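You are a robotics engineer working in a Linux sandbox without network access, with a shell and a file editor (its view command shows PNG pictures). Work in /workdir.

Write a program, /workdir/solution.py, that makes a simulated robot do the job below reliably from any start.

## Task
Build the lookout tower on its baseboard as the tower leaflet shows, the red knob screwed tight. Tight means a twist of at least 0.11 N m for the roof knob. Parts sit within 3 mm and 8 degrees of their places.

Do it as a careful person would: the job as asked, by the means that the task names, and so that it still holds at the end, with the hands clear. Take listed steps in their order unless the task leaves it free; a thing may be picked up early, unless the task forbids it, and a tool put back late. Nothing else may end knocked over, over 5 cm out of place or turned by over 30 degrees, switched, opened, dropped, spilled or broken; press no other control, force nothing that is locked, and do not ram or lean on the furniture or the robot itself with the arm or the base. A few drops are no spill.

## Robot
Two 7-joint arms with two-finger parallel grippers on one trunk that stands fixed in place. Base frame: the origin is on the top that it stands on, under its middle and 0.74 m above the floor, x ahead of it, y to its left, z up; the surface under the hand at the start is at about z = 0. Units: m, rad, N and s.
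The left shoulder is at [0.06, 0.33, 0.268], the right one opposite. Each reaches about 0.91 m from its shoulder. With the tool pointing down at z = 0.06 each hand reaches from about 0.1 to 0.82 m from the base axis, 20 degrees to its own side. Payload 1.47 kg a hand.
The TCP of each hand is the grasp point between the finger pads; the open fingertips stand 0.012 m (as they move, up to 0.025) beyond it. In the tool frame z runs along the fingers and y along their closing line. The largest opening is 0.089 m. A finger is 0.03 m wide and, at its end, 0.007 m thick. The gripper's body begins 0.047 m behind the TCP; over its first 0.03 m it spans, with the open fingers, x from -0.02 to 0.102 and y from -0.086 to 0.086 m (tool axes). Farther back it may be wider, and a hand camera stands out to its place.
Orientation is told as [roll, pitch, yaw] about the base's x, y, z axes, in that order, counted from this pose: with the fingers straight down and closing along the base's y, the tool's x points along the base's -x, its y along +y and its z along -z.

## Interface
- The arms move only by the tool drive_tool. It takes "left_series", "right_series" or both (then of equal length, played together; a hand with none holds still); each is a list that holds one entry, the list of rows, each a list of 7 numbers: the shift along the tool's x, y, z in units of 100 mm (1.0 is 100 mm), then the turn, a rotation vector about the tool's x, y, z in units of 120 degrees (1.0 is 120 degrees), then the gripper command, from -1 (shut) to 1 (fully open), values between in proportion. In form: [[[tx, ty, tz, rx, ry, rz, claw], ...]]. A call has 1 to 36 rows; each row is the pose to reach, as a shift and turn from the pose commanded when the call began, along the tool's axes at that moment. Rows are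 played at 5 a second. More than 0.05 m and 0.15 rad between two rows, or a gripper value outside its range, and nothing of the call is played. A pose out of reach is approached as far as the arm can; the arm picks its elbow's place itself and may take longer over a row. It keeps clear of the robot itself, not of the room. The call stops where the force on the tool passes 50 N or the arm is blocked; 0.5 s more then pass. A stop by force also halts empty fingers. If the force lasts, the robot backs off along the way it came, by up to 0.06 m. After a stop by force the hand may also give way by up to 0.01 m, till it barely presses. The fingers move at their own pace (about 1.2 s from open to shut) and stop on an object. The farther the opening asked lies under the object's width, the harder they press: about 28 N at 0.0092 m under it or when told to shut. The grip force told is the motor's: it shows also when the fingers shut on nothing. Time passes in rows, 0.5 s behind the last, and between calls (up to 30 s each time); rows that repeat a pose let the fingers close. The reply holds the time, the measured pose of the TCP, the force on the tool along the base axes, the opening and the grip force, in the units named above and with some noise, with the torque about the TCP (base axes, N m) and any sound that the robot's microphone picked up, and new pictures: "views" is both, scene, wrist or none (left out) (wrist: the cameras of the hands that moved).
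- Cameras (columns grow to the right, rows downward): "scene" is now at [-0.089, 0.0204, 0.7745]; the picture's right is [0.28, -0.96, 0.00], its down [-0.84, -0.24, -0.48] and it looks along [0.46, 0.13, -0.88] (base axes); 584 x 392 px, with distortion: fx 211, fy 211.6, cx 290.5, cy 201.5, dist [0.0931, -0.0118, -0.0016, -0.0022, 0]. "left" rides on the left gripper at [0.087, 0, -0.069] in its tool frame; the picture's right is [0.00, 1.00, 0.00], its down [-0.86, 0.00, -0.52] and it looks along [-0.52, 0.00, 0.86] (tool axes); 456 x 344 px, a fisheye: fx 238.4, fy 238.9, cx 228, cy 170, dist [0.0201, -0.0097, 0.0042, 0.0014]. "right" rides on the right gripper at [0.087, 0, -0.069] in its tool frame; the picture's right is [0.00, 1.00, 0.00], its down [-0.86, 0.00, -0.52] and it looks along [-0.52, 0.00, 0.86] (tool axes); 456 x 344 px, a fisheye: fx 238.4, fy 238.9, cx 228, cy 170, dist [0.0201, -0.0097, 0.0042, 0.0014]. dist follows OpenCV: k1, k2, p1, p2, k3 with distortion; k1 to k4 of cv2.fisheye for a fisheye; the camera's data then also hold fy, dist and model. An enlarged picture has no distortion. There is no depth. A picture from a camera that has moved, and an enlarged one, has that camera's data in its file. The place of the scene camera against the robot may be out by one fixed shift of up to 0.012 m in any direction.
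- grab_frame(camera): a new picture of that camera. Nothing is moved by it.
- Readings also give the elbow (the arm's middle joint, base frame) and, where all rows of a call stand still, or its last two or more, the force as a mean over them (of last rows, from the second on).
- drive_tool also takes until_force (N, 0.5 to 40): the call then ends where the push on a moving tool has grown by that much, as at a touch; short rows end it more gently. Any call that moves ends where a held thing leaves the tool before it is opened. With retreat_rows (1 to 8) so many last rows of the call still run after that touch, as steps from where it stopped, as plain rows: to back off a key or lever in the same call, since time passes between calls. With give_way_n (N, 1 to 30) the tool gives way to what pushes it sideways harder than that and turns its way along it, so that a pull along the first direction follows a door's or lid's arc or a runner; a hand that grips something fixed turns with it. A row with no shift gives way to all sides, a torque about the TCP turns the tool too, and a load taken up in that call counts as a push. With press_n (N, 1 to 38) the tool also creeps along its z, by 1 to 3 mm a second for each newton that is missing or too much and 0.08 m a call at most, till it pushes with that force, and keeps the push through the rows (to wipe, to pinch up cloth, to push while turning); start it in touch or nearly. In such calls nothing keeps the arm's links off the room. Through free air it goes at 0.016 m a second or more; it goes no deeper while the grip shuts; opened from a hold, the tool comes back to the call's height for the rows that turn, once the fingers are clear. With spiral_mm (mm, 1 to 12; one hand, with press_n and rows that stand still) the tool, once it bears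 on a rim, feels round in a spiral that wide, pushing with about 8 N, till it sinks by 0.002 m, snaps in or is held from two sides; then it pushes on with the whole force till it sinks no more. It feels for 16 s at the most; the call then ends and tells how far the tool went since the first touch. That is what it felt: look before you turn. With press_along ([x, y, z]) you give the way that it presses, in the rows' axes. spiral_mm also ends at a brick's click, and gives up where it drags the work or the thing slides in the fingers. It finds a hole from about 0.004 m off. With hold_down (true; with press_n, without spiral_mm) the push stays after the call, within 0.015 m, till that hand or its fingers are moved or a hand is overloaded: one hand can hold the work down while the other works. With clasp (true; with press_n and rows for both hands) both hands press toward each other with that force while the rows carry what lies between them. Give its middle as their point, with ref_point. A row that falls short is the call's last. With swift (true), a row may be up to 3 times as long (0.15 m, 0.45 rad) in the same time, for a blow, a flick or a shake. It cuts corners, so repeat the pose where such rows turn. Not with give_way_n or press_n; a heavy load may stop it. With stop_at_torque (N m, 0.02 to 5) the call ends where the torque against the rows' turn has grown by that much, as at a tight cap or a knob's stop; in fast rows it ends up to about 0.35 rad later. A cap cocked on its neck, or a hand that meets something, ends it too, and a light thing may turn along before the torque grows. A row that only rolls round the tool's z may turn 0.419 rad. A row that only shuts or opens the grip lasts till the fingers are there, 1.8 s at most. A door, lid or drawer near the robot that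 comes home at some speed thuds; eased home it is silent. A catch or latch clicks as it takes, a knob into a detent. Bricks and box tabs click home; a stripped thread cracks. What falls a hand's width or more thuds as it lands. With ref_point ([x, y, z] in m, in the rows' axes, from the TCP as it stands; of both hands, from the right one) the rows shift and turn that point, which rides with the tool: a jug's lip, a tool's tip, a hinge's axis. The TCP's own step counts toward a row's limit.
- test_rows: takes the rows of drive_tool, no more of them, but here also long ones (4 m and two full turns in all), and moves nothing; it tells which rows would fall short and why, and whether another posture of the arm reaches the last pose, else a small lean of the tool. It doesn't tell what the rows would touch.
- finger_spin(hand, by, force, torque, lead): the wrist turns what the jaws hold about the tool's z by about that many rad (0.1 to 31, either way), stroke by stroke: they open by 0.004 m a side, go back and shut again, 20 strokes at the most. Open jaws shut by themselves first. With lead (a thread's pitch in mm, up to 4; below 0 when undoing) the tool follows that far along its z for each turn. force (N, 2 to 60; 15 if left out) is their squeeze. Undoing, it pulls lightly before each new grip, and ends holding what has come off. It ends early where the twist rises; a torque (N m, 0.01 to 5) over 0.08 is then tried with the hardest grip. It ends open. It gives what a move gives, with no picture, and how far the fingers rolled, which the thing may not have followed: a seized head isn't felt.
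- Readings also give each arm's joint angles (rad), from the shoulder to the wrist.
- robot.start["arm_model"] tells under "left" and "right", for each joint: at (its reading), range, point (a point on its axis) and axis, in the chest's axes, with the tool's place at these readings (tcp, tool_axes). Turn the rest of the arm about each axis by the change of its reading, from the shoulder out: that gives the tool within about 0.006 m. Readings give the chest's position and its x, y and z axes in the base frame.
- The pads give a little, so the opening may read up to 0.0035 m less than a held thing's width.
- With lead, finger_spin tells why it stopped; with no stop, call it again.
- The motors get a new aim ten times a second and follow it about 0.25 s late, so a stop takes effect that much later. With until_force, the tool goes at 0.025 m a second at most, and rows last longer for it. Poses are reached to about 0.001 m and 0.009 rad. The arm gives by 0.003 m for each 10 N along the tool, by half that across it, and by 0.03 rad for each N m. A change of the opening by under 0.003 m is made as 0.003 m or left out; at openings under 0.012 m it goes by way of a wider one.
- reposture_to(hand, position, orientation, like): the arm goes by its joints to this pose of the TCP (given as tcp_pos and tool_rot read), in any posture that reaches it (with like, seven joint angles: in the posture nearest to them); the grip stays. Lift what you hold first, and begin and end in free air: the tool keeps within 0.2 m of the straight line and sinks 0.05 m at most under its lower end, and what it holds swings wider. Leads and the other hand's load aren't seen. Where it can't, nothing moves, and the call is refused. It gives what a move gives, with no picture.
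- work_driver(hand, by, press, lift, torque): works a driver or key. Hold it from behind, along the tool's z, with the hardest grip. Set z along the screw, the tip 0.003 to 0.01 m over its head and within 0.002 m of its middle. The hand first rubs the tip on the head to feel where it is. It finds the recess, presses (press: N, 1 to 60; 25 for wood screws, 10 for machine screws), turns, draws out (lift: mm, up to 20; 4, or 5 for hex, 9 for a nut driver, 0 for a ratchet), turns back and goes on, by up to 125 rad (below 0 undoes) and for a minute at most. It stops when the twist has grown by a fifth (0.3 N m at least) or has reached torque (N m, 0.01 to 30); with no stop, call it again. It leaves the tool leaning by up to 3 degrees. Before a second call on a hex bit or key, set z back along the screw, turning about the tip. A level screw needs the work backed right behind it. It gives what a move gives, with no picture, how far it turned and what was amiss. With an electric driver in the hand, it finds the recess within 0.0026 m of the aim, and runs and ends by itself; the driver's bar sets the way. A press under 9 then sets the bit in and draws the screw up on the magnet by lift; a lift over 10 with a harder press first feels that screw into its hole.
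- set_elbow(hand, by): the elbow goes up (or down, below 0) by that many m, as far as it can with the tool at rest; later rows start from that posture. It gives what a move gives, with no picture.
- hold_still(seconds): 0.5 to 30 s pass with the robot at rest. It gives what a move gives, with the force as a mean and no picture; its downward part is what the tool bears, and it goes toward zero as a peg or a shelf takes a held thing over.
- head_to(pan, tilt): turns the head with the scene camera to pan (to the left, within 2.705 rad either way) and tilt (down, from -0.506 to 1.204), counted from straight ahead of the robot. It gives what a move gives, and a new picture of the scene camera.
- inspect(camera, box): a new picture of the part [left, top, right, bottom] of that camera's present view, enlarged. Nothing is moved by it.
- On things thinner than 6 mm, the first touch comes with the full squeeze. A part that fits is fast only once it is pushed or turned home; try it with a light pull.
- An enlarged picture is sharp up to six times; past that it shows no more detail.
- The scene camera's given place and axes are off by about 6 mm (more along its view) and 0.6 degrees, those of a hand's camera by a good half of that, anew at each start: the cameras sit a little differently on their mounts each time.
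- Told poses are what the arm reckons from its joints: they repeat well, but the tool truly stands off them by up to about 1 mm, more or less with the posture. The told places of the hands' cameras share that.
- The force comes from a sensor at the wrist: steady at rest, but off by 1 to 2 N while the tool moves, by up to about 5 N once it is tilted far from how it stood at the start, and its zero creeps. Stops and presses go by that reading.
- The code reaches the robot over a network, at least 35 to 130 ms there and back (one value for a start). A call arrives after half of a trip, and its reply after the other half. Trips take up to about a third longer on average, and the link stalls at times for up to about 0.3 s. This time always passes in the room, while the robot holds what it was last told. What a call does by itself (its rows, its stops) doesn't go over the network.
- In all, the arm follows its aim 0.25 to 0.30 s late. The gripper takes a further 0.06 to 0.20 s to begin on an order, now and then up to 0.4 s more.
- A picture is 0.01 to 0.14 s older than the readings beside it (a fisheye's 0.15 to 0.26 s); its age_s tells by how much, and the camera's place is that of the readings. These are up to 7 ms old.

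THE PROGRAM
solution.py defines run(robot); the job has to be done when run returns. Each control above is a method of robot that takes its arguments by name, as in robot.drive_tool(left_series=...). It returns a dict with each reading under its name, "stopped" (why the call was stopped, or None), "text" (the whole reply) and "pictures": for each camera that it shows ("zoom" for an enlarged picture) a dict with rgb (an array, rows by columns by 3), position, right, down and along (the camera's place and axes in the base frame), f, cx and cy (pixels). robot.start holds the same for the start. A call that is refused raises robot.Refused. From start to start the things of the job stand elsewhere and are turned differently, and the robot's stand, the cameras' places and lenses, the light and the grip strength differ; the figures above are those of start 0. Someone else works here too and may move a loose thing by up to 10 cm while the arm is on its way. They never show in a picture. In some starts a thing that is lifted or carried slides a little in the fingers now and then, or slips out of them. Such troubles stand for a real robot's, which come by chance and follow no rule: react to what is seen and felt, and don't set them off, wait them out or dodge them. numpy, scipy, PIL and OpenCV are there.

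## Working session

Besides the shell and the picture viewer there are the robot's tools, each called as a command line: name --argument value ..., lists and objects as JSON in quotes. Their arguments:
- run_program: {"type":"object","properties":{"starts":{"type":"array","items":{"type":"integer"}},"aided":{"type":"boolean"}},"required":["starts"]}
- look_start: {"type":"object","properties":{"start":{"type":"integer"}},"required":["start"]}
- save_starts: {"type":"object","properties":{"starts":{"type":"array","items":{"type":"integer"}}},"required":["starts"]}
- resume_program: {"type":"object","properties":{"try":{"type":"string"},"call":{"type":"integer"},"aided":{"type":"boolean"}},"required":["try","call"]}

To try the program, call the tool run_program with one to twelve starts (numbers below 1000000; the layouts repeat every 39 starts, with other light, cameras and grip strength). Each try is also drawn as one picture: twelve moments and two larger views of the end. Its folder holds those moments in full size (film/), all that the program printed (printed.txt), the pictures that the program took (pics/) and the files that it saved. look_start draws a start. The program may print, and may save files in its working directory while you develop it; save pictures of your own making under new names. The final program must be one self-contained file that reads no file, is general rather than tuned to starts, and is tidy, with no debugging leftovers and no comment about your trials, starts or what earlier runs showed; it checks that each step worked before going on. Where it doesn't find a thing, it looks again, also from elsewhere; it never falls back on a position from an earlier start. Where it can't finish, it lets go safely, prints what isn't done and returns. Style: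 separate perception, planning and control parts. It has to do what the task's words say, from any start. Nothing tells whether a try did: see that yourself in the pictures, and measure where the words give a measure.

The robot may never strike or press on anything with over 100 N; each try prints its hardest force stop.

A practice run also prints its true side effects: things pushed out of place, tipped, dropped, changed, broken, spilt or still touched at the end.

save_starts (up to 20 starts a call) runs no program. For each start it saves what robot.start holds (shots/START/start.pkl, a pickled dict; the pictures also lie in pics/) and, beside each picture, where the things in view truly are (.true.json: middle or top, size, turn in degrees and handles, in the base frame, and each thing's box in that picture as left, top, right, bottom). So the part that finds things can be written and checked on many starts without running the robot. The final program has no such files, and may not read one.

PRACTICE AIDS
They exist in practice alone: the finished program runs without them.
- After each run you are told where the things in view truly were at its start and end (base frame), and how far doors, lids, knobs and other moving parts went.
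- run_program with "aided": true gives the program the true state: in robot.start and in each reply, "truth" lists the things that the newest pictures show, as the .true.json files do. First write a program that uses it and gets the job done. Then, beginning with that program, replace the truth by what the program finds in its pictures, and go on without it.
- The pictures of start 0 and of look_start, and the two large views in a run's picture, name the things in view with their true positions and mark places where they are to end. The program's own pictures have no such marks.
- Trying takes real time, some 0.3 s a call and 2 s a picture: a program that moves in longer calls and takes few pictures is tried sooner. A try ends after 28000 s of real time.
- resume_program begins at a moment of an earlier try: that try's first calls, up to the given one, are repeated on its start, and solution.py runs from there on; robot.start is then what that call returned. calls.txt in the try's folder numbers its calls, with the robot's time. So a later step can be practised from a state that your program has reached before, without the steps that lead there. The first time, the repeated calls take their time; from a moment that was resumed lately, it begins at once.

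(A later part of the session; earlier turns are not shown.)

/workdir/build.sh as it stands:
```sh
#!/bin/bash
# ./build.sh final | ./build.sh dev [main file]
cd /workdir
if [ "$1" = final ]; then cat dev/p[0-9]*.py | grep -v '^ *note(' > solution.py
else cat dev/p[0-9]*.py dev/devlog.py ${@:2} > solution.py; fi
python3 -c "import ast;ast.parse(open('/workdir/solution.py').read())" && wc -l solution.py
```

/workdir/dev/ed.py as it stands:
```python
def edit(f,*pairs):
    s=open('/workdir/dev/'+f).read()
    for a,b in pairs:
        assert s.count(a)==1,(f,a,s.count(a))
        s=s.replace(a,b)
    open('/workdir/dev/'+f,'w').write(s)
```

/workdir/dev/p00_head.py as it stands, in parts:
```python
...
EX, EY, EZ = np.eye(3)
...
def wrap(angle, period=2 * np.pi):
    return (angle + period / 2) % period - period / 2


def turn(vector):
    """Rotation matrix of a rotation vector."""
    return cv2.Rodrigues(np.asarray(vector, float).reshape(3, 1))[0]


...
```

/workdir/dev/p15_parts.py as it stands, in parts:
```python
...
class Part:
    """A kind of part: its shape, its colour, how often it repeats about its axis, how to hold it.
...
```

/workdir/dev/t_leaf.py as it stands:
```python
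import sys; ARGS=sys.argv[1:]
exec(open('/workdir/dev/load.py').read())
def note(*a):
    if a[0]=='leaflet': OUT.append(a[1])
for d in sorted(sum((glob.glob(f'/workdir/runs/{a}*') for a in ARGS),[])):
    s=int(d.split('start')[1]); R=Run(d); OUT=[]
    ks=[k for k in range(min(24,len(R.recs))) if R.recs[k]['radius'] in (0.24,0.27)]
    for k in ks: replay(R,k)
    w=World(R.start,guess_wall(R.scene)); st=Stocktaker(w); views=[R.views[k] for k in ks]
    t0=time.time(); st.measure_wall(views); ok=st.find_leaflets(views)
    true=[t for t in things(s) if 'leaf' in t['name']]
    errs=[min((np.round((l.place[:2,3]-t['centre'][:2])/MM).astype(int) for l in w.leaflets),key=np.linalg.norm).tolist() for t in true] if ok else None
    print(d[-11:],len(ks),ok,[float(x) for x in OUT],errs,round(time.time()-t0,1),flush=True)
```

```bash
cd /workdir; grep -h leaflet runs/026_start63/log.txt runs/026_start60/log.txt runs/022_start19/log.txt | cut -c1-160; cat dev/p45_grasp.py; cat dev/t_noise.py
```

```text
#56 leaflet 0.69 (array([ 0.5546, -0.1474, -0.    ]), np.float64(-160.39436332594136))
#56 leaflet 0.71 (array([0.6048, 0.2833, 0.0006]), np.float64(0.0014836652238621718))
#69 leaflet 0.56 (array([ 0.5811, -0.1082,  0.    ]), np.float64(-5.528948185407289))
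#69 leaflet 0.58 (array([0.6032, 0.2883, 0.    ]), np.float64(-0.43710350544992055))
#57 leaflet 0.76 (array([ 0.5912, -0.0789,  0.0007]), np.float64(0.7388315530597327))
#57 leaflet 0.5 (array([ 0.6076,  0.2936, -0.0001]), np.float64(-2.9021794695253518))
#70 leaflet 0.71 (array([ 0.5894, -0.0785,  0.0005]), np.float64(0.7772577135174172))
#70 leaflet 0.54 (array([ 0.6122,  0.3737, -0.    ]), np.float64(-2.676837992843714))

class Hold:
    """How one hand meets a part at one place. `way` holds the shifts that lead up from there to the posture `high`."""

    def __init__(self, grasp, place, opening, way, high, cost):
        self.grasp, self.place, self.opening = grasp, place, opening
        self.way, self.high, self.cost = way, high, cost
        self.approach = None

    @property
    def tool(self):
        return self.place @ self.grasp.tool


class Site:
    """A part at one place, and the holds that one arm has on it there. `slack` is taken off the safety margins."""

    RISES = np.concatenate([np.arange(0, 40, 8), np.arange(40, 150, 15), np.arange(160, 321, 20)]) * MM

    def __init__(self, pilot, thing, place, skip=(), seat=False, slack=0.0):
        self.pilot, self.world, self.thing = pilot, pilot.world, thing
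        self.skip, self.seat, self.slack = [thing, *skip], seat, slack
        self.standing = Thing(thing.part, place)
        if thing.part.round and 0.1 < tilt_of(place) < 3.0:
            across = unit(np.cross(EZ, place[:3, 2]))
            place = pose(place[:3, 3], np.column_stack([across, np.cross(place[:3, 2], across), place[:3, 2]]))
        self.places = place @ thing.part.turns
        self.known = {}

    def ways(self):
        """The shifts by which the hand may leave: straight up, or up and toward the side with the most room.

        Seats are left straight up, but for the ladder's, which is left outward past the platform's edge.
        """
        def way(sidestep, span):
            return np.outer(self.RISES, EZ) + np.outer(np.clip((self.RISES - 16 * MM) / span, 0, 1), sidestep)

        if self.seat:
            return [way(-0.025 * self.standing.place[:3, 1] * (self.thing.part is LADDER), 16 * MM)]
        sides = np.array([heading(angle) for angle in np.arange(16) * np.pi / 8])
        probes = self.standing.middle + 0.06 * sides[:, None] + np.outer([0.05, 0.13, 0.21], EZ)
        room = self.world.gaps(probes, 0.15, self.skip)[:, 1:].min(1)
        sidesteps = [length * sides[(room.argmax() + k) % 16] for length, k in ((0, 0), (0.08, 0), (0.04, 0), (0.06, -2), (0.06, 2))]
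        return [way(sidestep, 84 * MM) for sidestep in sidesteps]

    def _room(self, tools, width, with_part):
        """The gripper's gap over the floor and its gap from all else; the floor is known best."""
        centres, radii = gripper_balls(round(width / MM))
        centres = carried(tools, centres)
        gaps = self.world.gaps(centres, radii, self.skip)
        around = gaps[:, 1:].min(1) + self.slack
        if with_part:
            around = np.minimum(around, self.standing.gaps(centres, radii).min(1) + 1.0 * MM)
        return gaps[:, 0], around

    def _opening(self, risen, grasp):
        """The opening with which the fingers pass the part and its neighbours best, and the room then left."""
        options = []
        for extra in (0.028, 0.018, 0.011, 0.007):
            opening = min(grasp.width + extra, MAX_OPENING)
            floor, around = self._room(risen[:15], opening, True)
            options.append((min(around.min(), 9 * MM) if floor.min() > 0.8 * MM else -1.0, opening))
            if options[-1][0] >= 9 * MM:
                break
        return max(options)

    def _top(self, risen, joints, grasp):
        """How far up along risen the hand has to go before it can travel, its posture there, and the cost if that is low."""
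        load = Load(self.thing, grasp)
        postures, reached = self.pilot.arm.solve(risen, seeds=joints)
        links = np.where(reached, self.pilot.link_gaps(postures).min(1), -1)
        gaps = self.pilot.hand_gaps(risen, grasp.width, load, self.skip)
        room, headroom = gaps[:, :-1].min(1), gaps[:, -1]
        passable = np.cumprod((links > 0.006) & (room > min(room[0], 0) - 1.5 * MM)) > 0
        free = np.flatnonzero(passable & (room > 0.6 * AIR) & (self.RISES > 0.045))
        if not len(free):
            return None, None, np.inf
        lack = np.maximum(AIR + 0.005 - np.minimum(headroom, room)[free], 0)
        top = free[np.argmin(lack)]
        return top, postures[top], 6 * lack.min()

    def hold(self, grasp):
        """The best hold with this grasp, or None."""
        if grasp not in self.known:
            self.known[grasp] = self._best_hold(grasp)
        return self.known[grasp]

    def _best_hold(self, grasp):
        tools = self.places @ grasp.tool
        cases = np.flatnonzero(tools[:, 2, 2] < 0.1)
        centres, radii = gripper_balls(round(grasp.width / MM))
        cases = cases[(tools[cases, 2, :3] @ centres.T + tools[cases, 2, 3:] - radii).min(1) > 0.8 * MM]
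        if not len(cases):
            return None
        floor, around = self._room(tools[cases], grasp.width, False)
        usable = (floor > 0.8 * MM) & (around > 2 * MM)
        if not usable.any():
            return None
        cases, floor = cases[usable], floor[usable]
        joints, costs = self.pilot.postures(tools[cases])
        costs = costs + 0.5 * (1 + tools[cases, 2, 2]) + 150 * np.maximum(2.5 * MM - floor, 0) + self.pilot.wariness(tools[cases])
        best = None
        for k, (detour, way) in itertools.product(np.argsort(costs), enumerate(self.ways)):
            tool, cost = tools[cases[k]], costs[k] + 0.5 * np.sqrt(detour)
            if cost >= (best.cost if best else np.inf):
                continue
            risen = np.array([shifted(tool, shift) for shift in way])
            room, opening = self._opening(risen, grasp)
            if room < 2.2 * MM:
                continue
            top, high, lowness = self._top(risen, joints[k], grasp)
            hidden = self.world.blocked_share(apply(tool, CAMERA_IN_TOOL), self.standing.middle, self.standing, self.skip)
            cost += lowness + 0.02 * (9 - room / MM) ** 2 + 2 * hidden * (self.thing.part is LEG)
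            if cost < (best.cost if best else np.inf):
                best = Hold(grasp, self.places[cases[k]], opening, way[:top + 1], high, cost)
        return best


class Transfer:
    """One hand takes a part up and puts it down, on its seat or for a new grasp."""

    def __init__(self, side, thing, pick, put, final):
        self.side, self.thing, self.pick, self.put, self.final = side, thing, pick, put, final
        self.cost = pick.cost + put.cost + pick.grasp.cost


class Planner:
    """Chooses the next transfer that brings a part nearer to its seat."""

    GOOD_ENOUGH = 3.0
    TOO_WARY = 1.8

    def __init__(self, world, pilots):
        self.world, self.pilots = world, pilots
        self.rescued = collections.Counter()

    def _sites(self, thing, place, **options):
        return {side: Site(pilot, thing, place, **options) for side, pilot in self.pilots.items()}

    def _transfer(self, thing, sources, targets, limit=np.inf):
        """The cheapest transfer between two places that costs less than limit, or None."""
        best = None
        for side in SIDES:
            final = targets[side].seat
            crossing = 2.5 * max(0.0, abs(thing.middle[1] - self.world.arms[side].shoulder[1]) - 0.3)
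            for grasp in thing.part.grasps:
                if grasp.cost + crossing >= limit:
                    break
                pick = (grasp.fits or not final) and sources[side].hold(grasp)
                put = pick and grasp.cost + crossing + pick.cost < limit and targets[side].hold(grasp)
                if put:
                    transfer = Transfer(side, thing, pick, put, final)
                    transfer.cost += crossing
                    if transfer.cost < limit and self._passable(transfer):
                        best, limit = transfer, transfer.cost
        return best

    def _passable(self, transfer):
        pilot, pick = self.pilots[transfer.side], transfer.pick
        if pick.approach is None:
            pick.approach = bool(pilot.route(pilot.parking, pick.high, pick.opening))
        return (pick.approach
                and pilot.route(pick.high, transfer.put.high, pick.grasp.width, Load(transfer.thing, pick.grasp)))

    def free_spots(self, thing, count):
        """Level places with much room around them, apart from each other."""
        world = self.world
        spots = table_points(np.arange(0.14, 0.43, 0.02), np.arange(world.table_edge + 0.15, world.wall - 0.15, 0.02)).reshape(-1, 3)
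        spots[:, 2] = world.level_at(spots)
        disc = table_points(*[np.arange(-40, 41, 8) * MM] * 2).reshape(-1, 3)
        disc = disc[np.linalg.norm(disc, axis=1) < 41 * MM]
        spots = spots[np.all(world.level_at(spots[:, None] + disc) == spots[:, 2:], 1) & (spots[:, 2] < BOARD_TOP * MM)]
        spots = spots[world.floor_gaps(spots[:, None] + disc + EZ * 6 * MM, 0.0).min(1) > 4 * MM]
        room = [np.linalg.norm(spots[:, None, :2] - apply(other.place, other.part.shape.skin)[:, :2], axis=2).min(1)
                for other in world.parts + world.leaflets if other is not thing]
        room += [np.linalg.norm(spots[:, :2] - centre[:2], axis=1) - radius
                 for centre, radius in [(np.zeros(3), 0.06)] + [(arm.shoulder, 0.12) for arm in world.arms.values()]]
        room = np.min(room, 0)
        chosen = []
        for k in np.argsort(0.12 * np.linalg.norm(spots - thing.middle, axis=1) - np.minimum(room, 0.12)):
            if room[k] > 0.035 and all(np.linalg.norm(spots[k] - spot) > 0.075 for spot in chosen):
                chosen.append(spots[k])
        return chosen[:count]

    def _rests(self, thing, tilt):
        part = thing.part
        period = 2 * np.pi if tilt else 2 * np.pi / (part.symmetry or 1e9)
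        rests = [part.resting(spot, yaw, tilt) for spot in self.free_spots(thing, 7) for yaw in np.arange(0, period, np.pi / 6)]
        return [rest for rest in rests if self.world.floor_gaps(apply(rest, part.shape.skin) + EZ * 5 * MM, 0.0).min() > 4 * MM]

    def _put_down(self, thing, sources, tilt, goals=None):
        """The cheapest transfer to a rest at that tilt, from which the goals are reached if there are any."""
        best, limit = None, np.inf
        if not any(site.hold(grasp) for site in sources.values() for grasp in thing.part.grasps):
            return None
        for tried, rest in enumerate(self._rests(thing, tilt)):
            if limit < self.GOOD_ENOUGH + 0.06 * tried:
                break
            sites = self._sites(thing, rest)
            transfer = self._transfer(thing, sources, sites, limit)
            onward = transfer and goals and self._transfer(thing, sites, goals, limit - transfer.cost)
            if transfer and (onward or not goals):
                transfer.cost += onward.cost if onward else 0.0
                if transfer.cost < limit:
                    best, limit = transfer, transfer.cost
        return best

    def hold_for(self, side, load, place, final):
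        """The hold with which a part that is in the hand already goes to that place, or None."""
        return Site(self.pilots[side], load.thing, place, seat=final).hold(load.grasp)

    def rest_for(self, side, load, joints):
        """A hold with which a part that is in the hand can be put down somewhere, or None."""
        for tilt in load.thing.part.stages:
            holds = filter(None, (self.hold_for(side, load, rest, False) for rest in self._rests(load.thing, tilt)))
            for hold in sorted(holds, key=lambda hold: hold.cost):
                if self.pilots[side].route(joints, hold.high, load.grasp.width, load):
                    return hold
        return None

    def plan(self, step):
        """The next transfer for the step's part, or for a loose part that has to be moved first; or None.

        A grasp that has gone wrong more than once is only tried again if all other options have fared as badly.
        """
        doubtful = []
        for transfer in filter(None, itertools.chain(self._rescues(step), self._options(step, 0.0), self._options(step, 4 * MM))):
            wariness = self.pilots[transfer.side].wariness([transfer.pick.tool])[0]
            if wariness < self.TOO_WARY:
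                return transfer
            doubtful.append((wariness + 0.1 * transfer.cost, transfer))
        return min(doubtful, key=lambda entry: entry[0], default=(0, None))[1]

    def _rescues(self, step):
        """Parts for later steps are moved out while the tower does not yet shut them in."""
        for thing in self.world.loose:
            if thing.part is not step.part and self.rescued[thing.part] < 3 and self._will_be_shut_in(thing):
                sources = self._sites(thing, thing.place)
                for transfer in filter(None, (self._put_down(thing, sources, tilt) for tilt in thing.part.stages)):
                    self.rescued[thing.part] += 1
                    yield transfer

    def _will_be_shut_in(self, thing):
        """Whether no hand will have an easy hold on the part once the tower is built up to its step."""
        tower = self.world.tower
        if np.linalg.norm(thing.middle[:2] - tower.place[:2, 3]) > 0.25:
            return False
        earlier = itertools.takewhile(lambda step: step.part is not thing.part, tower.steps_left)
        later = copy.copy(self.world)
        later.parts = tower.things + [Thing(step.part, tower.seat(step)) for step in earlier]
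        sites = [Site(pilot.in_world(later), thing, thing.place) for pilot in self.pilots.values()]
        holds = (site.hold(grasp) for grasp in thing.part.grasps for site in sites)
        return not any(hold and hold.cost < self.GOOD_ENOUGH for hold in holds)

    def _options(self, step, slack):
        """Straight to the seat; stood up for a new grasp; another part cleared away; laid down for a new grasp."""
        loose, seat = self.world.loose, self.world.tower.seat(step)
        sources = {thing: self._sites(thing, thing.place, slack=slack) for thing in loose}
        seats = {thing: self._sites(thing, seat, seat=True) for thing in loose if thing.part is step.part}
        direct = (self._transfer(thing, sources[thing], seats[thing]) for thing in seats)
        yield min(filter(None, direct), key=lambda transfer: transfer.cost, default=None)
        for thing in seats:
            yield self._put_down(thing, sources[thing], 0, seats[thing])
        for thing, other in itertools.product(seats, loose):
            if other is not thing and self._in_the_way(other, thing, seat):
                yield from (self._put_down(other, sources[other], tilt) for tilt in other.part.stages)
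        for thing, tilt in itertools.product(seats, step.part.stages[1:]):
            for upright in self._rests(thing, 0)[:1] * (tilt > 60):
                yield self._put_down(thing, sources[thing], tilt, self._sites(thing, upright))
            yield self._put_down(thing, sources[thing], tilt)
        for thing in seats:
            yield self._put_down(thing, sources[thing], 0)

    def _in_the_way(self, other, thing, seat):
        """Whether the thing or its seat has no hold, but would have one without the other part."""
        for place, grasps in ((thing.place, thing.part.grasps), (seat, [grasp for grasp in thing.part.grasps if grasp.fits])):
            if np.linalg.norm(other.middle - place[:3, 3]) < 0.2:
                now, without = (any(site.hold(grasp) for site in self._sites(thing, place, skip=skip).values() for grasp in grasps)
                                for skip in ((), [other]))
                if without and not now:
                    return True
        return False
"""t_noise.py seed half : every layout with noise on the poses; prints the plans that need more than usual"""
import sys; ARGS=sys.argv[1:]; sys.argv=sys.argv[:1]
exec(open('/workdir/dev/t_seq.py').read().split("if __name__")[0]); exec(open('/workdir/dev/why.py').read())
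def noisy(path,seed):
    w=world_of(path); rng=np.random.default_rng([seed,int(path.split('start')[1])])
    w.wall+=rng.normal(0,0.002)
    for t in w.loose:
        lying=tilt_of(t.place)>0.03
        t.place=nudged(t.place,rng.normal(0,1,6)*spread((1,1,0.5*lying),(0.7*lying,0.7*lying,1)),t.middle)
    return w
if __name__=='__main__':
  for seed in map(int,ARGS[0].split(',')):
    for path in SURVEYS[int(ARGS[1])::2]:
        w=noisy(path,seed); pl=planner_of(w); t0=time.time(); out=[]
        for step in STEPS:
            for k in range(7):
                tr=pl.plan(step)
                if tr is None: out.append(f'{step.label} NOPLAN'); break
                tr.thing.place=tr.put.place
                if tr.final: w.tower.built[step]=tr.thing; break
            if k>1: out.append(f'{step.label} x{k+1}')
        print(seed,path.split('start')[1],f'{time.time()-t0:.0f}s',*out,flush=True)
```

```bash
cd /workdir; cat dev/p15_parts.py; cat dev/load.py
```

```text
QUADRANTS = ((-1, -1), (1, -1), (1, 1), (-1, 1))
LEG_SPREAD = 36
TOWER_AXIS = 15
BOARD_TOP = 21.5
LEG_SHOULDER = 48
LEG_TOP = 105
DECK = 12
ROOM_HEIGHT = 44
ROOF_HEIGHT = 36
SCREW_TOP = 104.5
PARTS_BOARD_TOP = 9
MAX_OPENING = 0.089
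CAMERA_IN_TOOL = np.array([0.087, 0.0, -0.069])


def fingertip(width):
    """How far the fingertips stand beyond the TCP; the fingers swing forward as they shut."""
    return np.sqrt(0.055 ** 2 - (width / 2 - 0.009) ** 2) - 0.030


def finger_knee(width):
    """Where the finger's linkage stands out farthest, sideways and along the tool, in mm."""
    return np.interp(width, [0.014, 0.04, 0.089], [51, 61, 79]), np.interp(width, [0.014, 0.04, 0.089], [-44, -51, -70])


@functools.lru_cache(maxsize=None)
def gripper_balls(width_mm):
    """Centres and radii of balls that fill the gripper at that opening, in the tool's frame."""
    half, tip = width_mm / 2, fingertip(width_mm * MM) / MM
    knee = np.array([0, *finger_knee(width_mm * MM)])
    root = np.array([0, half + 10, tip - 45])
    finger = [(x, half + 3.5, tip - back, 3.5) for x in (-11.5, -4, 4, 11.5) for back in (3.5, 10, 17, 24, 31, 38)]
    finger += [(x, half + y, tip - 0.5, 0.5) for x in (-14.5, -7, 0, 7, 14.5) for y in (0.5, 6.5)]
    finger += [(x, half + 9.5, tip - back, 5) for x in (-7, 0, 7) for back in (12, 20, 28, 36)]
    finger += [(*(root + (knee - root) * share), 10) for share in (0, 0.25, 0.5, 0.75, 1)]
    finger += [(x, half + 6, tip - 48, 7) for x in (-9, 9)] + [(0, (knee[1] + 50) / 2, (knee[2] - 85) / 2, 11)]
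    body = [(x, y, -53, 6) for x in (-14, 0, 14) for y in (-39, -26, -13, 0, 13, 26, 39)]
    body += [(0, y, -74, 27) for y in (-27, 0, 27)] + [(0, y, -102, 32) for y in (-22, 22)]
    body += [(0, y, -135, 38) for y in (-15, 15)] + [(88, 0, -80, 21), (58, 0, -102, 12), (0, -44, -166, 12), (0, 44, -166, 12)]
    body += [(-54, y, z, 4.5) for y in (-13, 0, 13) for z in (-87, -103, -119)] + [(-41, 0, -103, 16)]
    balls = np.array(finger + [(x, -y, z, r) for x, y, z, r in finger] + body) * MM
    return balls[:, :3], balls[:, 3]


@functools.lru_cache(maxsize=None)
def gripper_shape(width_mm):
    """What of the gripper its own camera can see."""
    half, tip = width_mm / 2, fingertip(width_mm * MM) / MM
    knee_y, knee_z = finger_knee(width_mm * MM)
    shape = Shape().block((27, 55), -90, -45, edges='')
    for side in (-1, 1):
        shape.block((15.5, 3.5), tip - 45, tip, (0, side * (half + 3.5)), edges='')
        shape.block((13, 7), tip - 50, tip - 7, (0, side * (half + 7.5)), edges='')
        shape.rod((0, side * (half + 12), tip - 48), (0, side * knee_y, knee_z), 17, edges='')
        shape.rod((0, side * (half + 8), tip - 50), (0, side * 20, -76), 16, edges='')
    return shape


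class Grasp:
    """The tool's pose in a part's frame, and the opening at which the pads touch."""

    def __init__(self, centre, width, lean=0.0, depth=18.0, aside=0.0, swing=0.0, cost=0.0, fits=False, roll=0.0):
        axes = turn(EZ * np.radians(swing)) @ turn(EX * np.radians(roll)) @ turn(EY * np.radians(lean)) @ TOOL_DOWN
        self.width = width * MM
        self.centre = np.asarray(centre, float) * MM
        self.tool = pose(self.centre + axes @ [-aside * MM, 0, depth * MM - fingertip(self.width)], axes)
        self.cost = cost
        self.fits = fits

    def as_held(self, in_tool):
        """The same grasp with the part at that pose in the tool's frame."""
        grasp = copy.copy(self)
        grasp.tool = inverse(in_tool)
        return grasp


class Part:
    """A kind of part: its shape, its colour, how often it repeats about its axis, how to hold it.

    Grasps with `fits` are good for putting the part on the tower; the others only for turning it over.
    `stages` are the tilts in degrees at which it may be put down on the way to standing upright, the best first.
    It is looked for at the tilts `rests`, then at the tilts `leans`, then at the pairs of tilt and twist `twists`.
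    """

    def __init__(self, name, shape, colour, symmetry, grasps=(), stages=(0,), rests=(0,), leans=(), twists=()):
        self.name, self.shape, self.colour, self.symmetry = name, shape, colour, symmetry
        self.grasps, self.stages = sorted(grasps, key=lambda grasp: grasp.cost), stages
        self.round = symmetry == 0
        self.stances = [[(tilt, 0) for tilt in rests], [(tilt, 0) for tilt in leans], list(twists)]
        if shape.radius < 0.03:
            self.stances = [sum(self.stances, [])]

    def attitudes(self, stance, tolerance):
        """Rotations all round in one stance, so close that the nearest puts no point farther off than tolerance."""
        tilted = turn(EX * np.radians(stance[0])) @ turn(EZ * np.radians(stance[1]))
        reach = np.linalg.norm(((self.shape.corners - self.shape.middle) @ tilted.T)[:, :2], axis=1).max()
        period = 2 * np.pi if stance[0] % 180 else 2 * np.pi / (self.symmetry or 1e9)
        return np.array([turn(EZ * yaw) @ tilted for yaw in np.arange(0, period, min(2 * tolerance / reach, 0.26))])

    def mismatch(self, a, b):
        """How far the part's points lie apart between two poses, whichever like side is turned where."""
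        if self.round:
            ends = self.shape.bounds * EZ
            return float(np.linalg.norm(apply(a, ends) - apply(b, ends), axis=1).max())
        corners = self.shape.corners
        return float(min(np.linalg.norm(apply(a @ same, corners) - apply(b, corners), axis=1).max() for same in self.turns))

    @property
    def turns(self):
        count = self.symmetry or 24
        return np.array([yawed((0, 0, 0), 2 * np.pi * k / count) for k in range(count)])

    def resting(self, spot, yaw, tilt):
        """Its pose with its middle over spot and its lowest point at spot's height."""
        axes = turn(EZ * yaw) @ turn(EX * np.radians(tilt))
        middle = axes @ self.shape.middle
        return pose(np.asarray(spot) - [middle[0], middle[1], (self.shape.corners @ axes.T)[:, 2].min()], axes)


def make_baseboard():
    shape = Shape().block((74.45, 84.42), 0, 19.5, edges='high').block((74, 84), 19.5, BOARD_TOP - 0.8, top_half=(72, 82), edges='')
    for a, b in QUADRANTS:
        x, y = a * LEG_SPREAD, TOWER_AXIS + b * LEG_SPREAD
        shape.rod((x, y, BOARD_TOP), (x, y, 34.5), 3.85, edges='high side')
    for x in (-13, 13):
        shape.rod((x, -52.9, BOARD_TOP), (x, -52.9, 30.5), 3.7, edges='high side')
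    return Part('baseboard', shape, 'grey', 1)


def make_leg():
    shape = Shape(2.5).rod((0, 0, 0), (0, 0, LEG_SHOULDER), 10)
    shape.rod((0, 0, LEG_SHOULDER), (0, 0, 104), 7, edges='side').rod((0, 0, 104), (0, 0, LEG_TOP), 7, 6.3, edges='high')
    shape.rod((0, 0, LEG_TOP), (0, 0, 113.5), 4, edges='high side').rod((0, 0, 113.5), (0, 0, 115), 4, 2.5, edges='')
    grasps = [Grasp((0, 0, 80), 14, lean, cost=cost, fits=True) for lean, cost in ((0, 0), (-15, 0.4), (15, 0.5), (-30, 1), (30, 1.4))]
    grasps += [Grasp((0, 0, 80), 14, lean, depth) for lean in (45, 60, 75, 90, -45) for depth in (3, 6, 14)]
    for height, slant, sign in itertools.product((0, 15, 30, 45, 68, 80, 92, 104), range(-45, 46, 15), (1, -1)):
        sin, cos = abs(np.sin(np.radians(slant))), np.cos(np.radians(slant))
        thick = height < LEG_SHOULDER
        if thick or height > LEG_SHOULDER + 2 + (15 + 7 * sin) / cos:
            cost = 0.3 + abs(slant) / 40 + min(abs(height - 30), abs(height - 80)) / 25
            grasps.append(Grasp((0, 0, height), 20 if thick else 14, sign * (90 + slant), (7.5 - 15 * sin) / cos, cost=cost))
    return Part('leg', shape, 'brown', 0, grasps, (0, 90), (0, 90), (*range(8, 90, 8), 98))


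def make_frame():
    shape = Shape()
    for k in range(4):
        shape.add(Shape().block((49, 12), 0, 10, (0, 37), edges=''), yawed((0, 0, 0), k * np.pi / 2))
    for half in (49, 25):
        low, high = Shape.rectangle((half, half), 0), Shape.rectangle((half, half), 10)
        shape.outline(low).outline(high)
    for a, b in QUADRANTS:
        shape.circle((a * LEG_SPREAD, b * LEG_SPREAD, 10), 7.6)
    grasps = [Grasp((0, 37, 5), 24, 0, depth, swing=swing, cost=cost, fits=True)
              for swing in (0, 180) for depth, cost in ((3.5, 0), (2.5, 0.3))]
    grasps += [Grasp((0, 37, 5), 24, lean, 3.5, swing=swing, cost=0.5) for swing in (0, 180) for lean in (-30, 30)]
    grasps += [Grasp((0, 40, 5), 10, 0, 8, swing=swing, cost=0.5, roll=roll) for swing, roll in ((0, -90), (180, 90))]
    return Part('brace frame', shape, 'rust', 4, grasps, (0, 25, 50), (0,), range(8, 90, 8))


def make_platform():
    shape = Shape().block((55, 55), 0, DECK).block((5.76, 5.76), DECK, 91.5)
    shape.rod((0, 0, 91.5), (0, 0, 101), 4.6, edges='side').rod((0, 0, 101), (0, 0, SCREW_TOP), 4.6, 3.05, edges='high side')
    for a, b in QUADRANTS:
        shape.circle((a * LEG_SPREAD, b * LEG_SPREAD, DECK), 4.55)
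    grasps = [Grasp((0, 0, 60), 11.5, lean, cost=abs(lean) / 30, fits=True) for lean in (0, 15, 30, -15)]
    grasps += [Grasp((0, 0, height), 11.5, lean, depth, cost=height / 200)
               for height in (62, 78) for lean in (45, 60, 75, 90, 105, 116, -45, -60, -75) for depth in (5, 12)]
    return Part('platform', shape, 'orange', 4, grasps, (0, 30, 116), (0, 116), (5, 10, 16, 22, 30, 110, 122))


def make_room():
    shape = Shape().block((28, 28), 0, ROOM_HEIGHT)
    shape.outline(Shape.rectangle((6.45, 6.45), ROOM_HEIGHT)).outline(Shape.rectangle((6.45, 6.45), 0))
    for k, side in itertools.product(range(4), (-1, 1)):
        window = np.array([[28, side * y, z] for y, z in ((3.3, 22), (20.8, 22), (20.8, 37), (3.3, 37))])
        shape.outline(window @ turn(EZ * k * np.pi / 2).T)
    grasps = [Grasp((0, 0, 36), 56, 0, 7, fits=True)]
    grasps += [Grasp((0, 0, 30), 56, lean, 10, cost=lean / 30, fits=True) for lean in (30, 45)]
    grasps += [Grasp((0, 0, 22), 56, lean, 4) for lean in (45, 60, 75, 105, 120, 135, -30, -120, -150)]
    return Part('lookout room', shape, 'grey', 4, grasps, (0, 25, 90), (0, 90, 180), (12, 24, 78, 102, 168))


def make_roof():
    shape = Shape().block((42, 42), 0, 4, edges='low high').block((42, 42), 4, 22.2, top_half=(14, 14), edges='side')
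    shape.block((14, 14), 22.2, ROOF_HEIGHT).outline(Shape.rectangle((6.33, 6.33), ROOF_HEIGHT))
    grasps = [Grasp((0, 0, 30), 28, 0, 6.5, fits=True), Grasp((0, 0, 31), 28, 15, 3.5, cost=0.7, fits=True)]
    for lean, x in ((30, 7), (45, 3), (45, -3), (60, -7)):
        cos, sin = np.cos(np.radians(lean)), np.sin(np.radians(lean))
        grasps += [Grasp((0, 0, 30), 28, sign * lean, 6.8 * cos - x * sin, sign * (x * cos + 6.8 * sin - 15), cost=1.0) for sign in (1, -1)]
    grasps += [Grasp((x, 0, 2), 84, lean, 7, cost=0.5) for x in (-20, 0, 20) for lean in range(-165, 181, 15) if abs(lean) > 40]
    return Part('roof', shape, 'green', 4, grasps, (0, 30, 55, 131), (0, 131, 180), (10, 20, 30, 45, 60, 120, 145, 165))


def make_knob():
    shape = Shape(1.5).turned(((0, 10), (15, 10), (19, 13), (27, 13), (33, 6)))
    shape.circle((0, 0, 0), 10).circle((0, 0, 0), 4.9).circle((0, 0, 33), 6)
    grasps = [Grasp((0, 0, 23), 26, 0, 13, fits=True)]
    grasps += [Grasp((0, 0, 23), 26, lean, depth, aside, cost=(9 - depth) / 8 + abs(aside) / 30)
               for lean in (0, 15, 30, 40, 50, 60, 70, 80, 90, 105, 120, 135, 150, 165, 180, -30, -80, -105, -120, -135, -165)
               for depth in (9, 7.5, 6, 4.5) for aside in (-6, -3, 0, 3, 6)]
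    for roll, width, y, z in ((35, 34.3, 1.5, 13.5), (60, 36.6, -2, 16.5), (90, 33, 0, 16.5)):
        grasps += [Grasp((0, sign * y, z), width, lean, 7.5, aside, cost=1.5 + abs(aside) / 20, roll=sign * roll)
                   for sign in (-1, 1) for lean in range(0, 360 if roll < 90 else 1, 20) for aside in (0, -7, 7)]
    return Part('knob', shape, 'red', 0, grasps, (0, 81, 110, 135), (0, 81, 180), (20, 40, 60, 100, 120, 140, 160))


def make_ladder():
    shape = Shape().block((24.9, 9), 0, 15.9)
    for x in (-17, 17):
        shape.block((2.9, 4.6), 15.9, 135.5, (x, 0), edges='high side')
    for z in np.arange(6) * 18.95 + 32.7:
        shape.rod((-14.1, 0, z), (14.1, 0, z), 2.45, edges='side')
    grasps = [Grasp((0, 0, height), 40, lean, depth, aside, 90, cost, True) for lean, height, depth, aside, cost in (
        (0, 122, 10, -7, 0.3), (15, 130, 10, 0, 0.1), (-15, 130, 10, 0, 0.1), (30, 128, 9, 0, 0.0), (-30, 128, 9, 0, 0.2),
        (45, 127, 8, 0, 0.1), (60, 125, 7, 0, 0.3), (75, 100, 4.5, 0, 0.4), (90, 100, 8, 0, 0.5))]
    grasps += [Grasp((0, 0, height), 40, lean, depth, aside, 90, (12 - depth) / 20 + abs(aside) / 40 + (height < 90) / 5)
               for lean in range(-90, 91, 15) for height in (105, 70)
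               for depth, aside in ((12, 0), (6, 0), (4, 0), (3, 10), (3, -10))]
    grasps += [Grasp((0, 0, 8), 50, lean, 3, swing=90, cost=0.6) for lean in (60, 75, 90, 105, -75, -90)]
    grasps += [Grasp((17, 0, height), 9, lean, 9, cost=0.6) for lean in (0, 30, 45, 60, 75, 90, -30, -45, -60) for height in (110, 75)]
    return Part('ladder', shape, 'pine', 2, grasps, (0, 92), (0, 92), (*range(6, 90, 6), 98),
                itertools.product((8, 16, 24, 34, 46, 60, 75, 92), range(30, 180, 30)))


def make_boards():
    plain = Shape(8).block((130, 140), 0, PARTS_BOARD_TOP, edges='high')
    trestle = Shape(8).add(plain, np.eye(4))
    for x in (-75, -25):
        trestle.block((4, 60), PARTS_BOARD_TOP, 17, (x, 50), edges='')
    for x, y, top in [(x, -90, 24) for x in (-93, -31, 31, 93)] + [(x, 45.5, 20) for x in (65, 91)]:
        trestle.rod((x, y, PARTS_BOARD_TOP), (x, y, top), 4, edges='')
    return Part('lookout board', plain, 'wood', 2), Part('trestle board', trestle, 'wood', 1)


def make_tent_card(name, half):
    shape = Shape(8).block((96.5, half), 0, 265, top_half=(2, half), edges='')
    shape.outline(np.array([[-96.5, -half, 1], [-96.5, half, 1], [-2, half, 265], [-2, -half, 265]]))
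    return Part(name, shape, 'grey', 1)


BASEBOARD, LEG, FRAME, PLATFORM = make_baseboard(), make_leg(), make_frame(), make_platform()
ROOM, ROOF, KNOB, LADDER = make_room(), make_roof(), make_knob(), make_ladder()
LOOKOUT_BOARD, TRESTLE_BOARD = make_boards()
LEAFLET, BACK_STRIP = make_tent_card('leaflet', 210), make_tent_card('back strip', 600)
KIT = (FRAME, PLATFORM, ROOF, ROOM, LEG, LEG, LEG, LEG, KNOB, LADDER)

import pickle,glob,sys,os,json,time
for _f in sorted(glob.glob('/workdir/dev/p[0-9]*.py')): exec(compile(open(_f).read(),_f,'exec'))
def things(s):
    out={}
    for c in ('scene','left','right'):
        for t in json.load(open(f'/workdir/shots/{s%39}/pics/000_{c}.true.json'))['things']: out[(t['name'],tuple(t['centre']))]=t
    return list(out.values())
def sheet(ims,cols,out='/tmp/m.png'):
    h=max(i.shape[0] for i in ims); w=max(i.shape[1] for i in ims)
    W=np.zeros((h*-(-len(ims)//cols),w*cols,3),np.uint8)
    for k,i in enumerate(ims): W[h*(k//cols):h*(k//cols)+i.shape[0],w*(k%cols):w*(k%cols)+i.shape[1]]=i
    cv2.imwrite(out,W[:,:,::-1])
def draw(v,items,gamma=0.8,label=None,covers=()):
    im=np.ascontiguousarray((255*(v.rgb/255)**gamma).astype(np.uint8))
    for k,(S,T) in enumerate(items):
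        P,_=S.edges_from(apply(inverse(T),v.eye)); W=apply(T,P); W=W[v.open_to(W,covers)]
        for u in v.project(W):
            if abs(u).max()<2000: cv2.circle(im,tuple(int(x*16) for x in u),11,[(0,255,255),(255,0,255),(255,255,0)][k%3],-1,cv2.LINE_AA,4)
    if label: cv2.putText(im,str(label),(3,12),0,0.45,(255,255,0))
    return im
def start_of(path):
    f=path+'/start.pkl'
    return pickle.load(open(f if os.path.exists(f) else '/workdir/shots/%d/start.pkl'%(int(path.split('start')[1])%39),'rb'))
class Run:
    """A saved survey run."""
        s.path=path; s.start=start_of(path)
        v=View(s.start['pictures']['scene'],Camera()); learn_table_tint(v); s.scene=v
        s.world=World(s.start,guess_wall(v)); s.dev={h:Camera() for h in SIDES}
        s.recs=[pickle.load(open(f,'rb')) for f in sorted(glob.glob(path+'/v[0-9]*.pkl'))]
        s.views=[s.view(r) for r in s.recs]
    def view(s,r):
        covers=[(gripper_shape(round(r['width']/MM)),r['tool'],1.5*MM)]+[(links_shape(s.world.arms[h],r['joints'][h]),np.eye(4),0.0) for h in SIDES]
        v=View(r['pic'],s.dev[r['side']],covers); v.side=r['side']; return v
def runof(s,pat='*'):
    return sorted(glob.glob(f'/workdir/runs/{pat}_start{s}'))[-1]
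NAMES={'tower baseboard':BASEBOARD,'tower leg':LEG,'brace frame':FRAME,'tower platform':PLATFORM,'lookout room':ROOM,'tower roof':ROOF,'roof knob':KNOB,'toy ladder':LADDER,'lookout board':LOOKOUT_BOARD,'trestle board':TRESTLE_BOARD}
def truth(R): return R.start['truth']
def tpose(t):
    p=NAMES[t['name']]; ax=turn(EZ*np.radians(t['yaw']))@turn(EX*np.radians(t['tilt'] if t['tilt']>30 else 0))
    if t['name']=='trestle board': return pose([*t['centre'][:2],0],ax)
    return pose(np.array(t['centre'])-ax@p.shape.middle,ax)
SURVEYS=sorted(glob.glob('/workdir/dev/worlds/w_start*'),key=lambda p:int(p.split('start')[1]))
PARTS={p.name:p for p in (BASEBOARD,*KIT,LOOKOUT_BOARD,TRESTLE_BOARD,LEAFLET,BACK_STRIP)}
def replay(R,k):
    """View k with the mount, tint and world of its moment."""
    r=R.recs[k]; v=R.views[k]; v.device.mount=r['mount']
    if r.get('tint') is not None: v.device.table_tint=r['tint']
    elif v.device.table_tint is None: learn_table_tint([x for x in R.views if x.side==v.side][0])
    ts=[Thing(PARTS[n],P) for n,P in r['parts']]
    R.world.leaflets=[t for t in ts if t.part in (LEAFLET,BACK_STRIP)]; R.world.boards=[t for t in ts if t.part in (LOOKOUT_BOARD,TRESTLE_BOARD)]
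    R.world.parts=[t for t in ts if t.part in (BASEBOARD,*KIT)]
    return r,v
def note(*a): pass
def describe(tr):
    f=lambda h:f"{np.degrees(angle_between(h.tool[:3,2],-EZ)):.0f}°/{h.opening*1000:.0f}/{h.cost:.1f}"
    return f"{tr.thing.part.name[:5]} {tr.side[0]} {f(tr.pick)}>{f(tr.put)}{'' if tr.final else ' REST'+str(np.round(tr.put.place[:2,3],2))+'t%.0f'%np.degrees(tilt_of(tr.put.place))}"
def assemble(w):
    """Makes the tower of a replayed world from what sits on the seats."""
    w.tower=Tower([t for t in w.parts if t.part is BASEBOARD][0])
    for st in STEPS:
        for t in w.parts:
            if t.part is st.part and np.linalg.norm(t.place[:3,3]-w.tower.seat(st)[:3,3])<0.002: w.tower.built[st]=t
    w.wall_doubt=0.008
    for l in w.leaflets: l.margin=0.002
def planner_of(w):
    P={h:Pilot(w,h) for h in SIDES}
    park={h:P[h].parking for h in SIDES}
    for h in SIDES: P[h].other_joints=park[P[h].other_side]
    return Planner(w,P)
```

```bash
cd /workdir/dev; grep -n "def wrap" -A4 p00_head.py; python3 - <<'E'
from ed import edit
edit('p15_parts.py',
("    It is looked for at the tilts `rests`, then at the tilts `leans`, then at the pairs of tilt and twist `twists`.\n",
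 "    It is looked for at the tilts `rests`, then at the tilts `leans`, then at the pairs of tilt and twist `twists`,\n    and turned by `widest_yaw` at the most.\n"),
("stages=(0,), rests=(0,), leans=(), twists=()):\n        self.name, self.shape, self.colour, self.symmetry = name, shape, colour, symmetry\n",
 "stages=(0,), rests=(0,), leans=(), twists=(),\n                 widest_yaw=np.inf):\n        self.name, self.shape, self.colour, self.symmetry, self.widest_yaw = name, shape, colour, symmetry, widest_yaw\n"),
("        return np.array([turn(EZ * yaw) @ tilted for yaw in np.arange(0, period, min(2 * tolerance / reach, 0.26))])",
 "        yaws = np.arange(0, period, min(2 * tolerance / reach, 0.26))\n        return np.array([turn(EZ * yaw) @ tilted for yaw in yaws if abs(wrap(yaw)) < self.widest_yaw])"),
("    return Part(name, shape, 'grey', 1)\n","    return Part(name, shape, 'grey', 1, widest_yaw=0.2)\n"))
E
cd /workdir; export OMP_NUM_THREADS=1 OPENBLAS_NUM_THREADS=1; (timeout 550 python3 dev/t_leaf.py 022 023 > /tmp/leafA.txt 2>&1 &) ; timeout 550 python3 dev/t_leaf.py 024 026 031 > /tmp/leafB.txt 2>&1; cat /tmp/leafA.txt /tmp/leafB.txt | grep -E "False|[^.0-9][0-9]{2,}\]|\[-?[0-9]{2,}|start63|start19|start60"
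```

```text
33:def wrap(angle, period=2 * np.pi):
34-    return (angle + period / 2) % period - period / 2
35-
36-
37-def turn(vector):
022_start15 4 False [0.0, 0.0] None 0.6
022_start19 10 True [0.67, 0.6] [[1, -2], [1, 2]] 2.7
026_start60 10 False [0.76, 0.51] None 2.1
026_start63 10 True [0.67, 0.71] [[1, -2], [1, -3]] 2.7
```

```bash
cd /workdir; ./build.sh final; grep -nE "note|describe|truth|open\(|pickle|TODO|debug" solution.py; python3 -m pyflakes solution.py 2>&1 | head; awk 'length>130' solution.py | wc -l; sed -n 1,32p solution.py; grep -n "#" solution.py | head -40
```

```text
2694 solution.py
python3.13: No module named pyflakes
14
"""Builds the toy lookout tower: legs, brace frame, platform, room, roof, knob, ladder.

The sections are geometry, models, perception, planning, control and the job itself. Parts are found by
fitting their edges to pictures from the hands' cameras, carried over by whichever hand has a free way,
lowered by sight and touch, and looked at again on their seats.
"""
import collections
import copy
import functools
import heapq
import itertools

import cv2
import numpy as np
from scipy import ndimage
from scipy.spatial.transform import Rotation


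# ======================================================================================
# Geometry
# ======================================================================================

MM = 0.001
EX, EY, EZ = np.eye(3)
TOOL_DOWN = np.diag([-1.0, 1.0, -1.0])


def unit(v):
    v = np.asarray(v, float)
    return v / np.maximum(np.linalg.norm(v, axis=-1, keepdims=True), 1e-12)


19:# ======================================================================================
20:# Geometry
21:# ======================================================================================
115:# ======================================================================================
116:# Models of the parts, the arms and the table
117:# ======================================================================================
877:# ======================================================================================
878:# Perception
879:# ======================================================================================
881:# Bounds of View.tint, counted from the tint of the table as the same camera sees it.
1556:# ======================================================================================
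1557:# Planning
1558:# ======================================================================================
2035:# ======================================================================================
2036:# Control
2037:# ======================================================================================
2282:# ======================================================================================
2283:# The job
2284:# ======================================================================================
```

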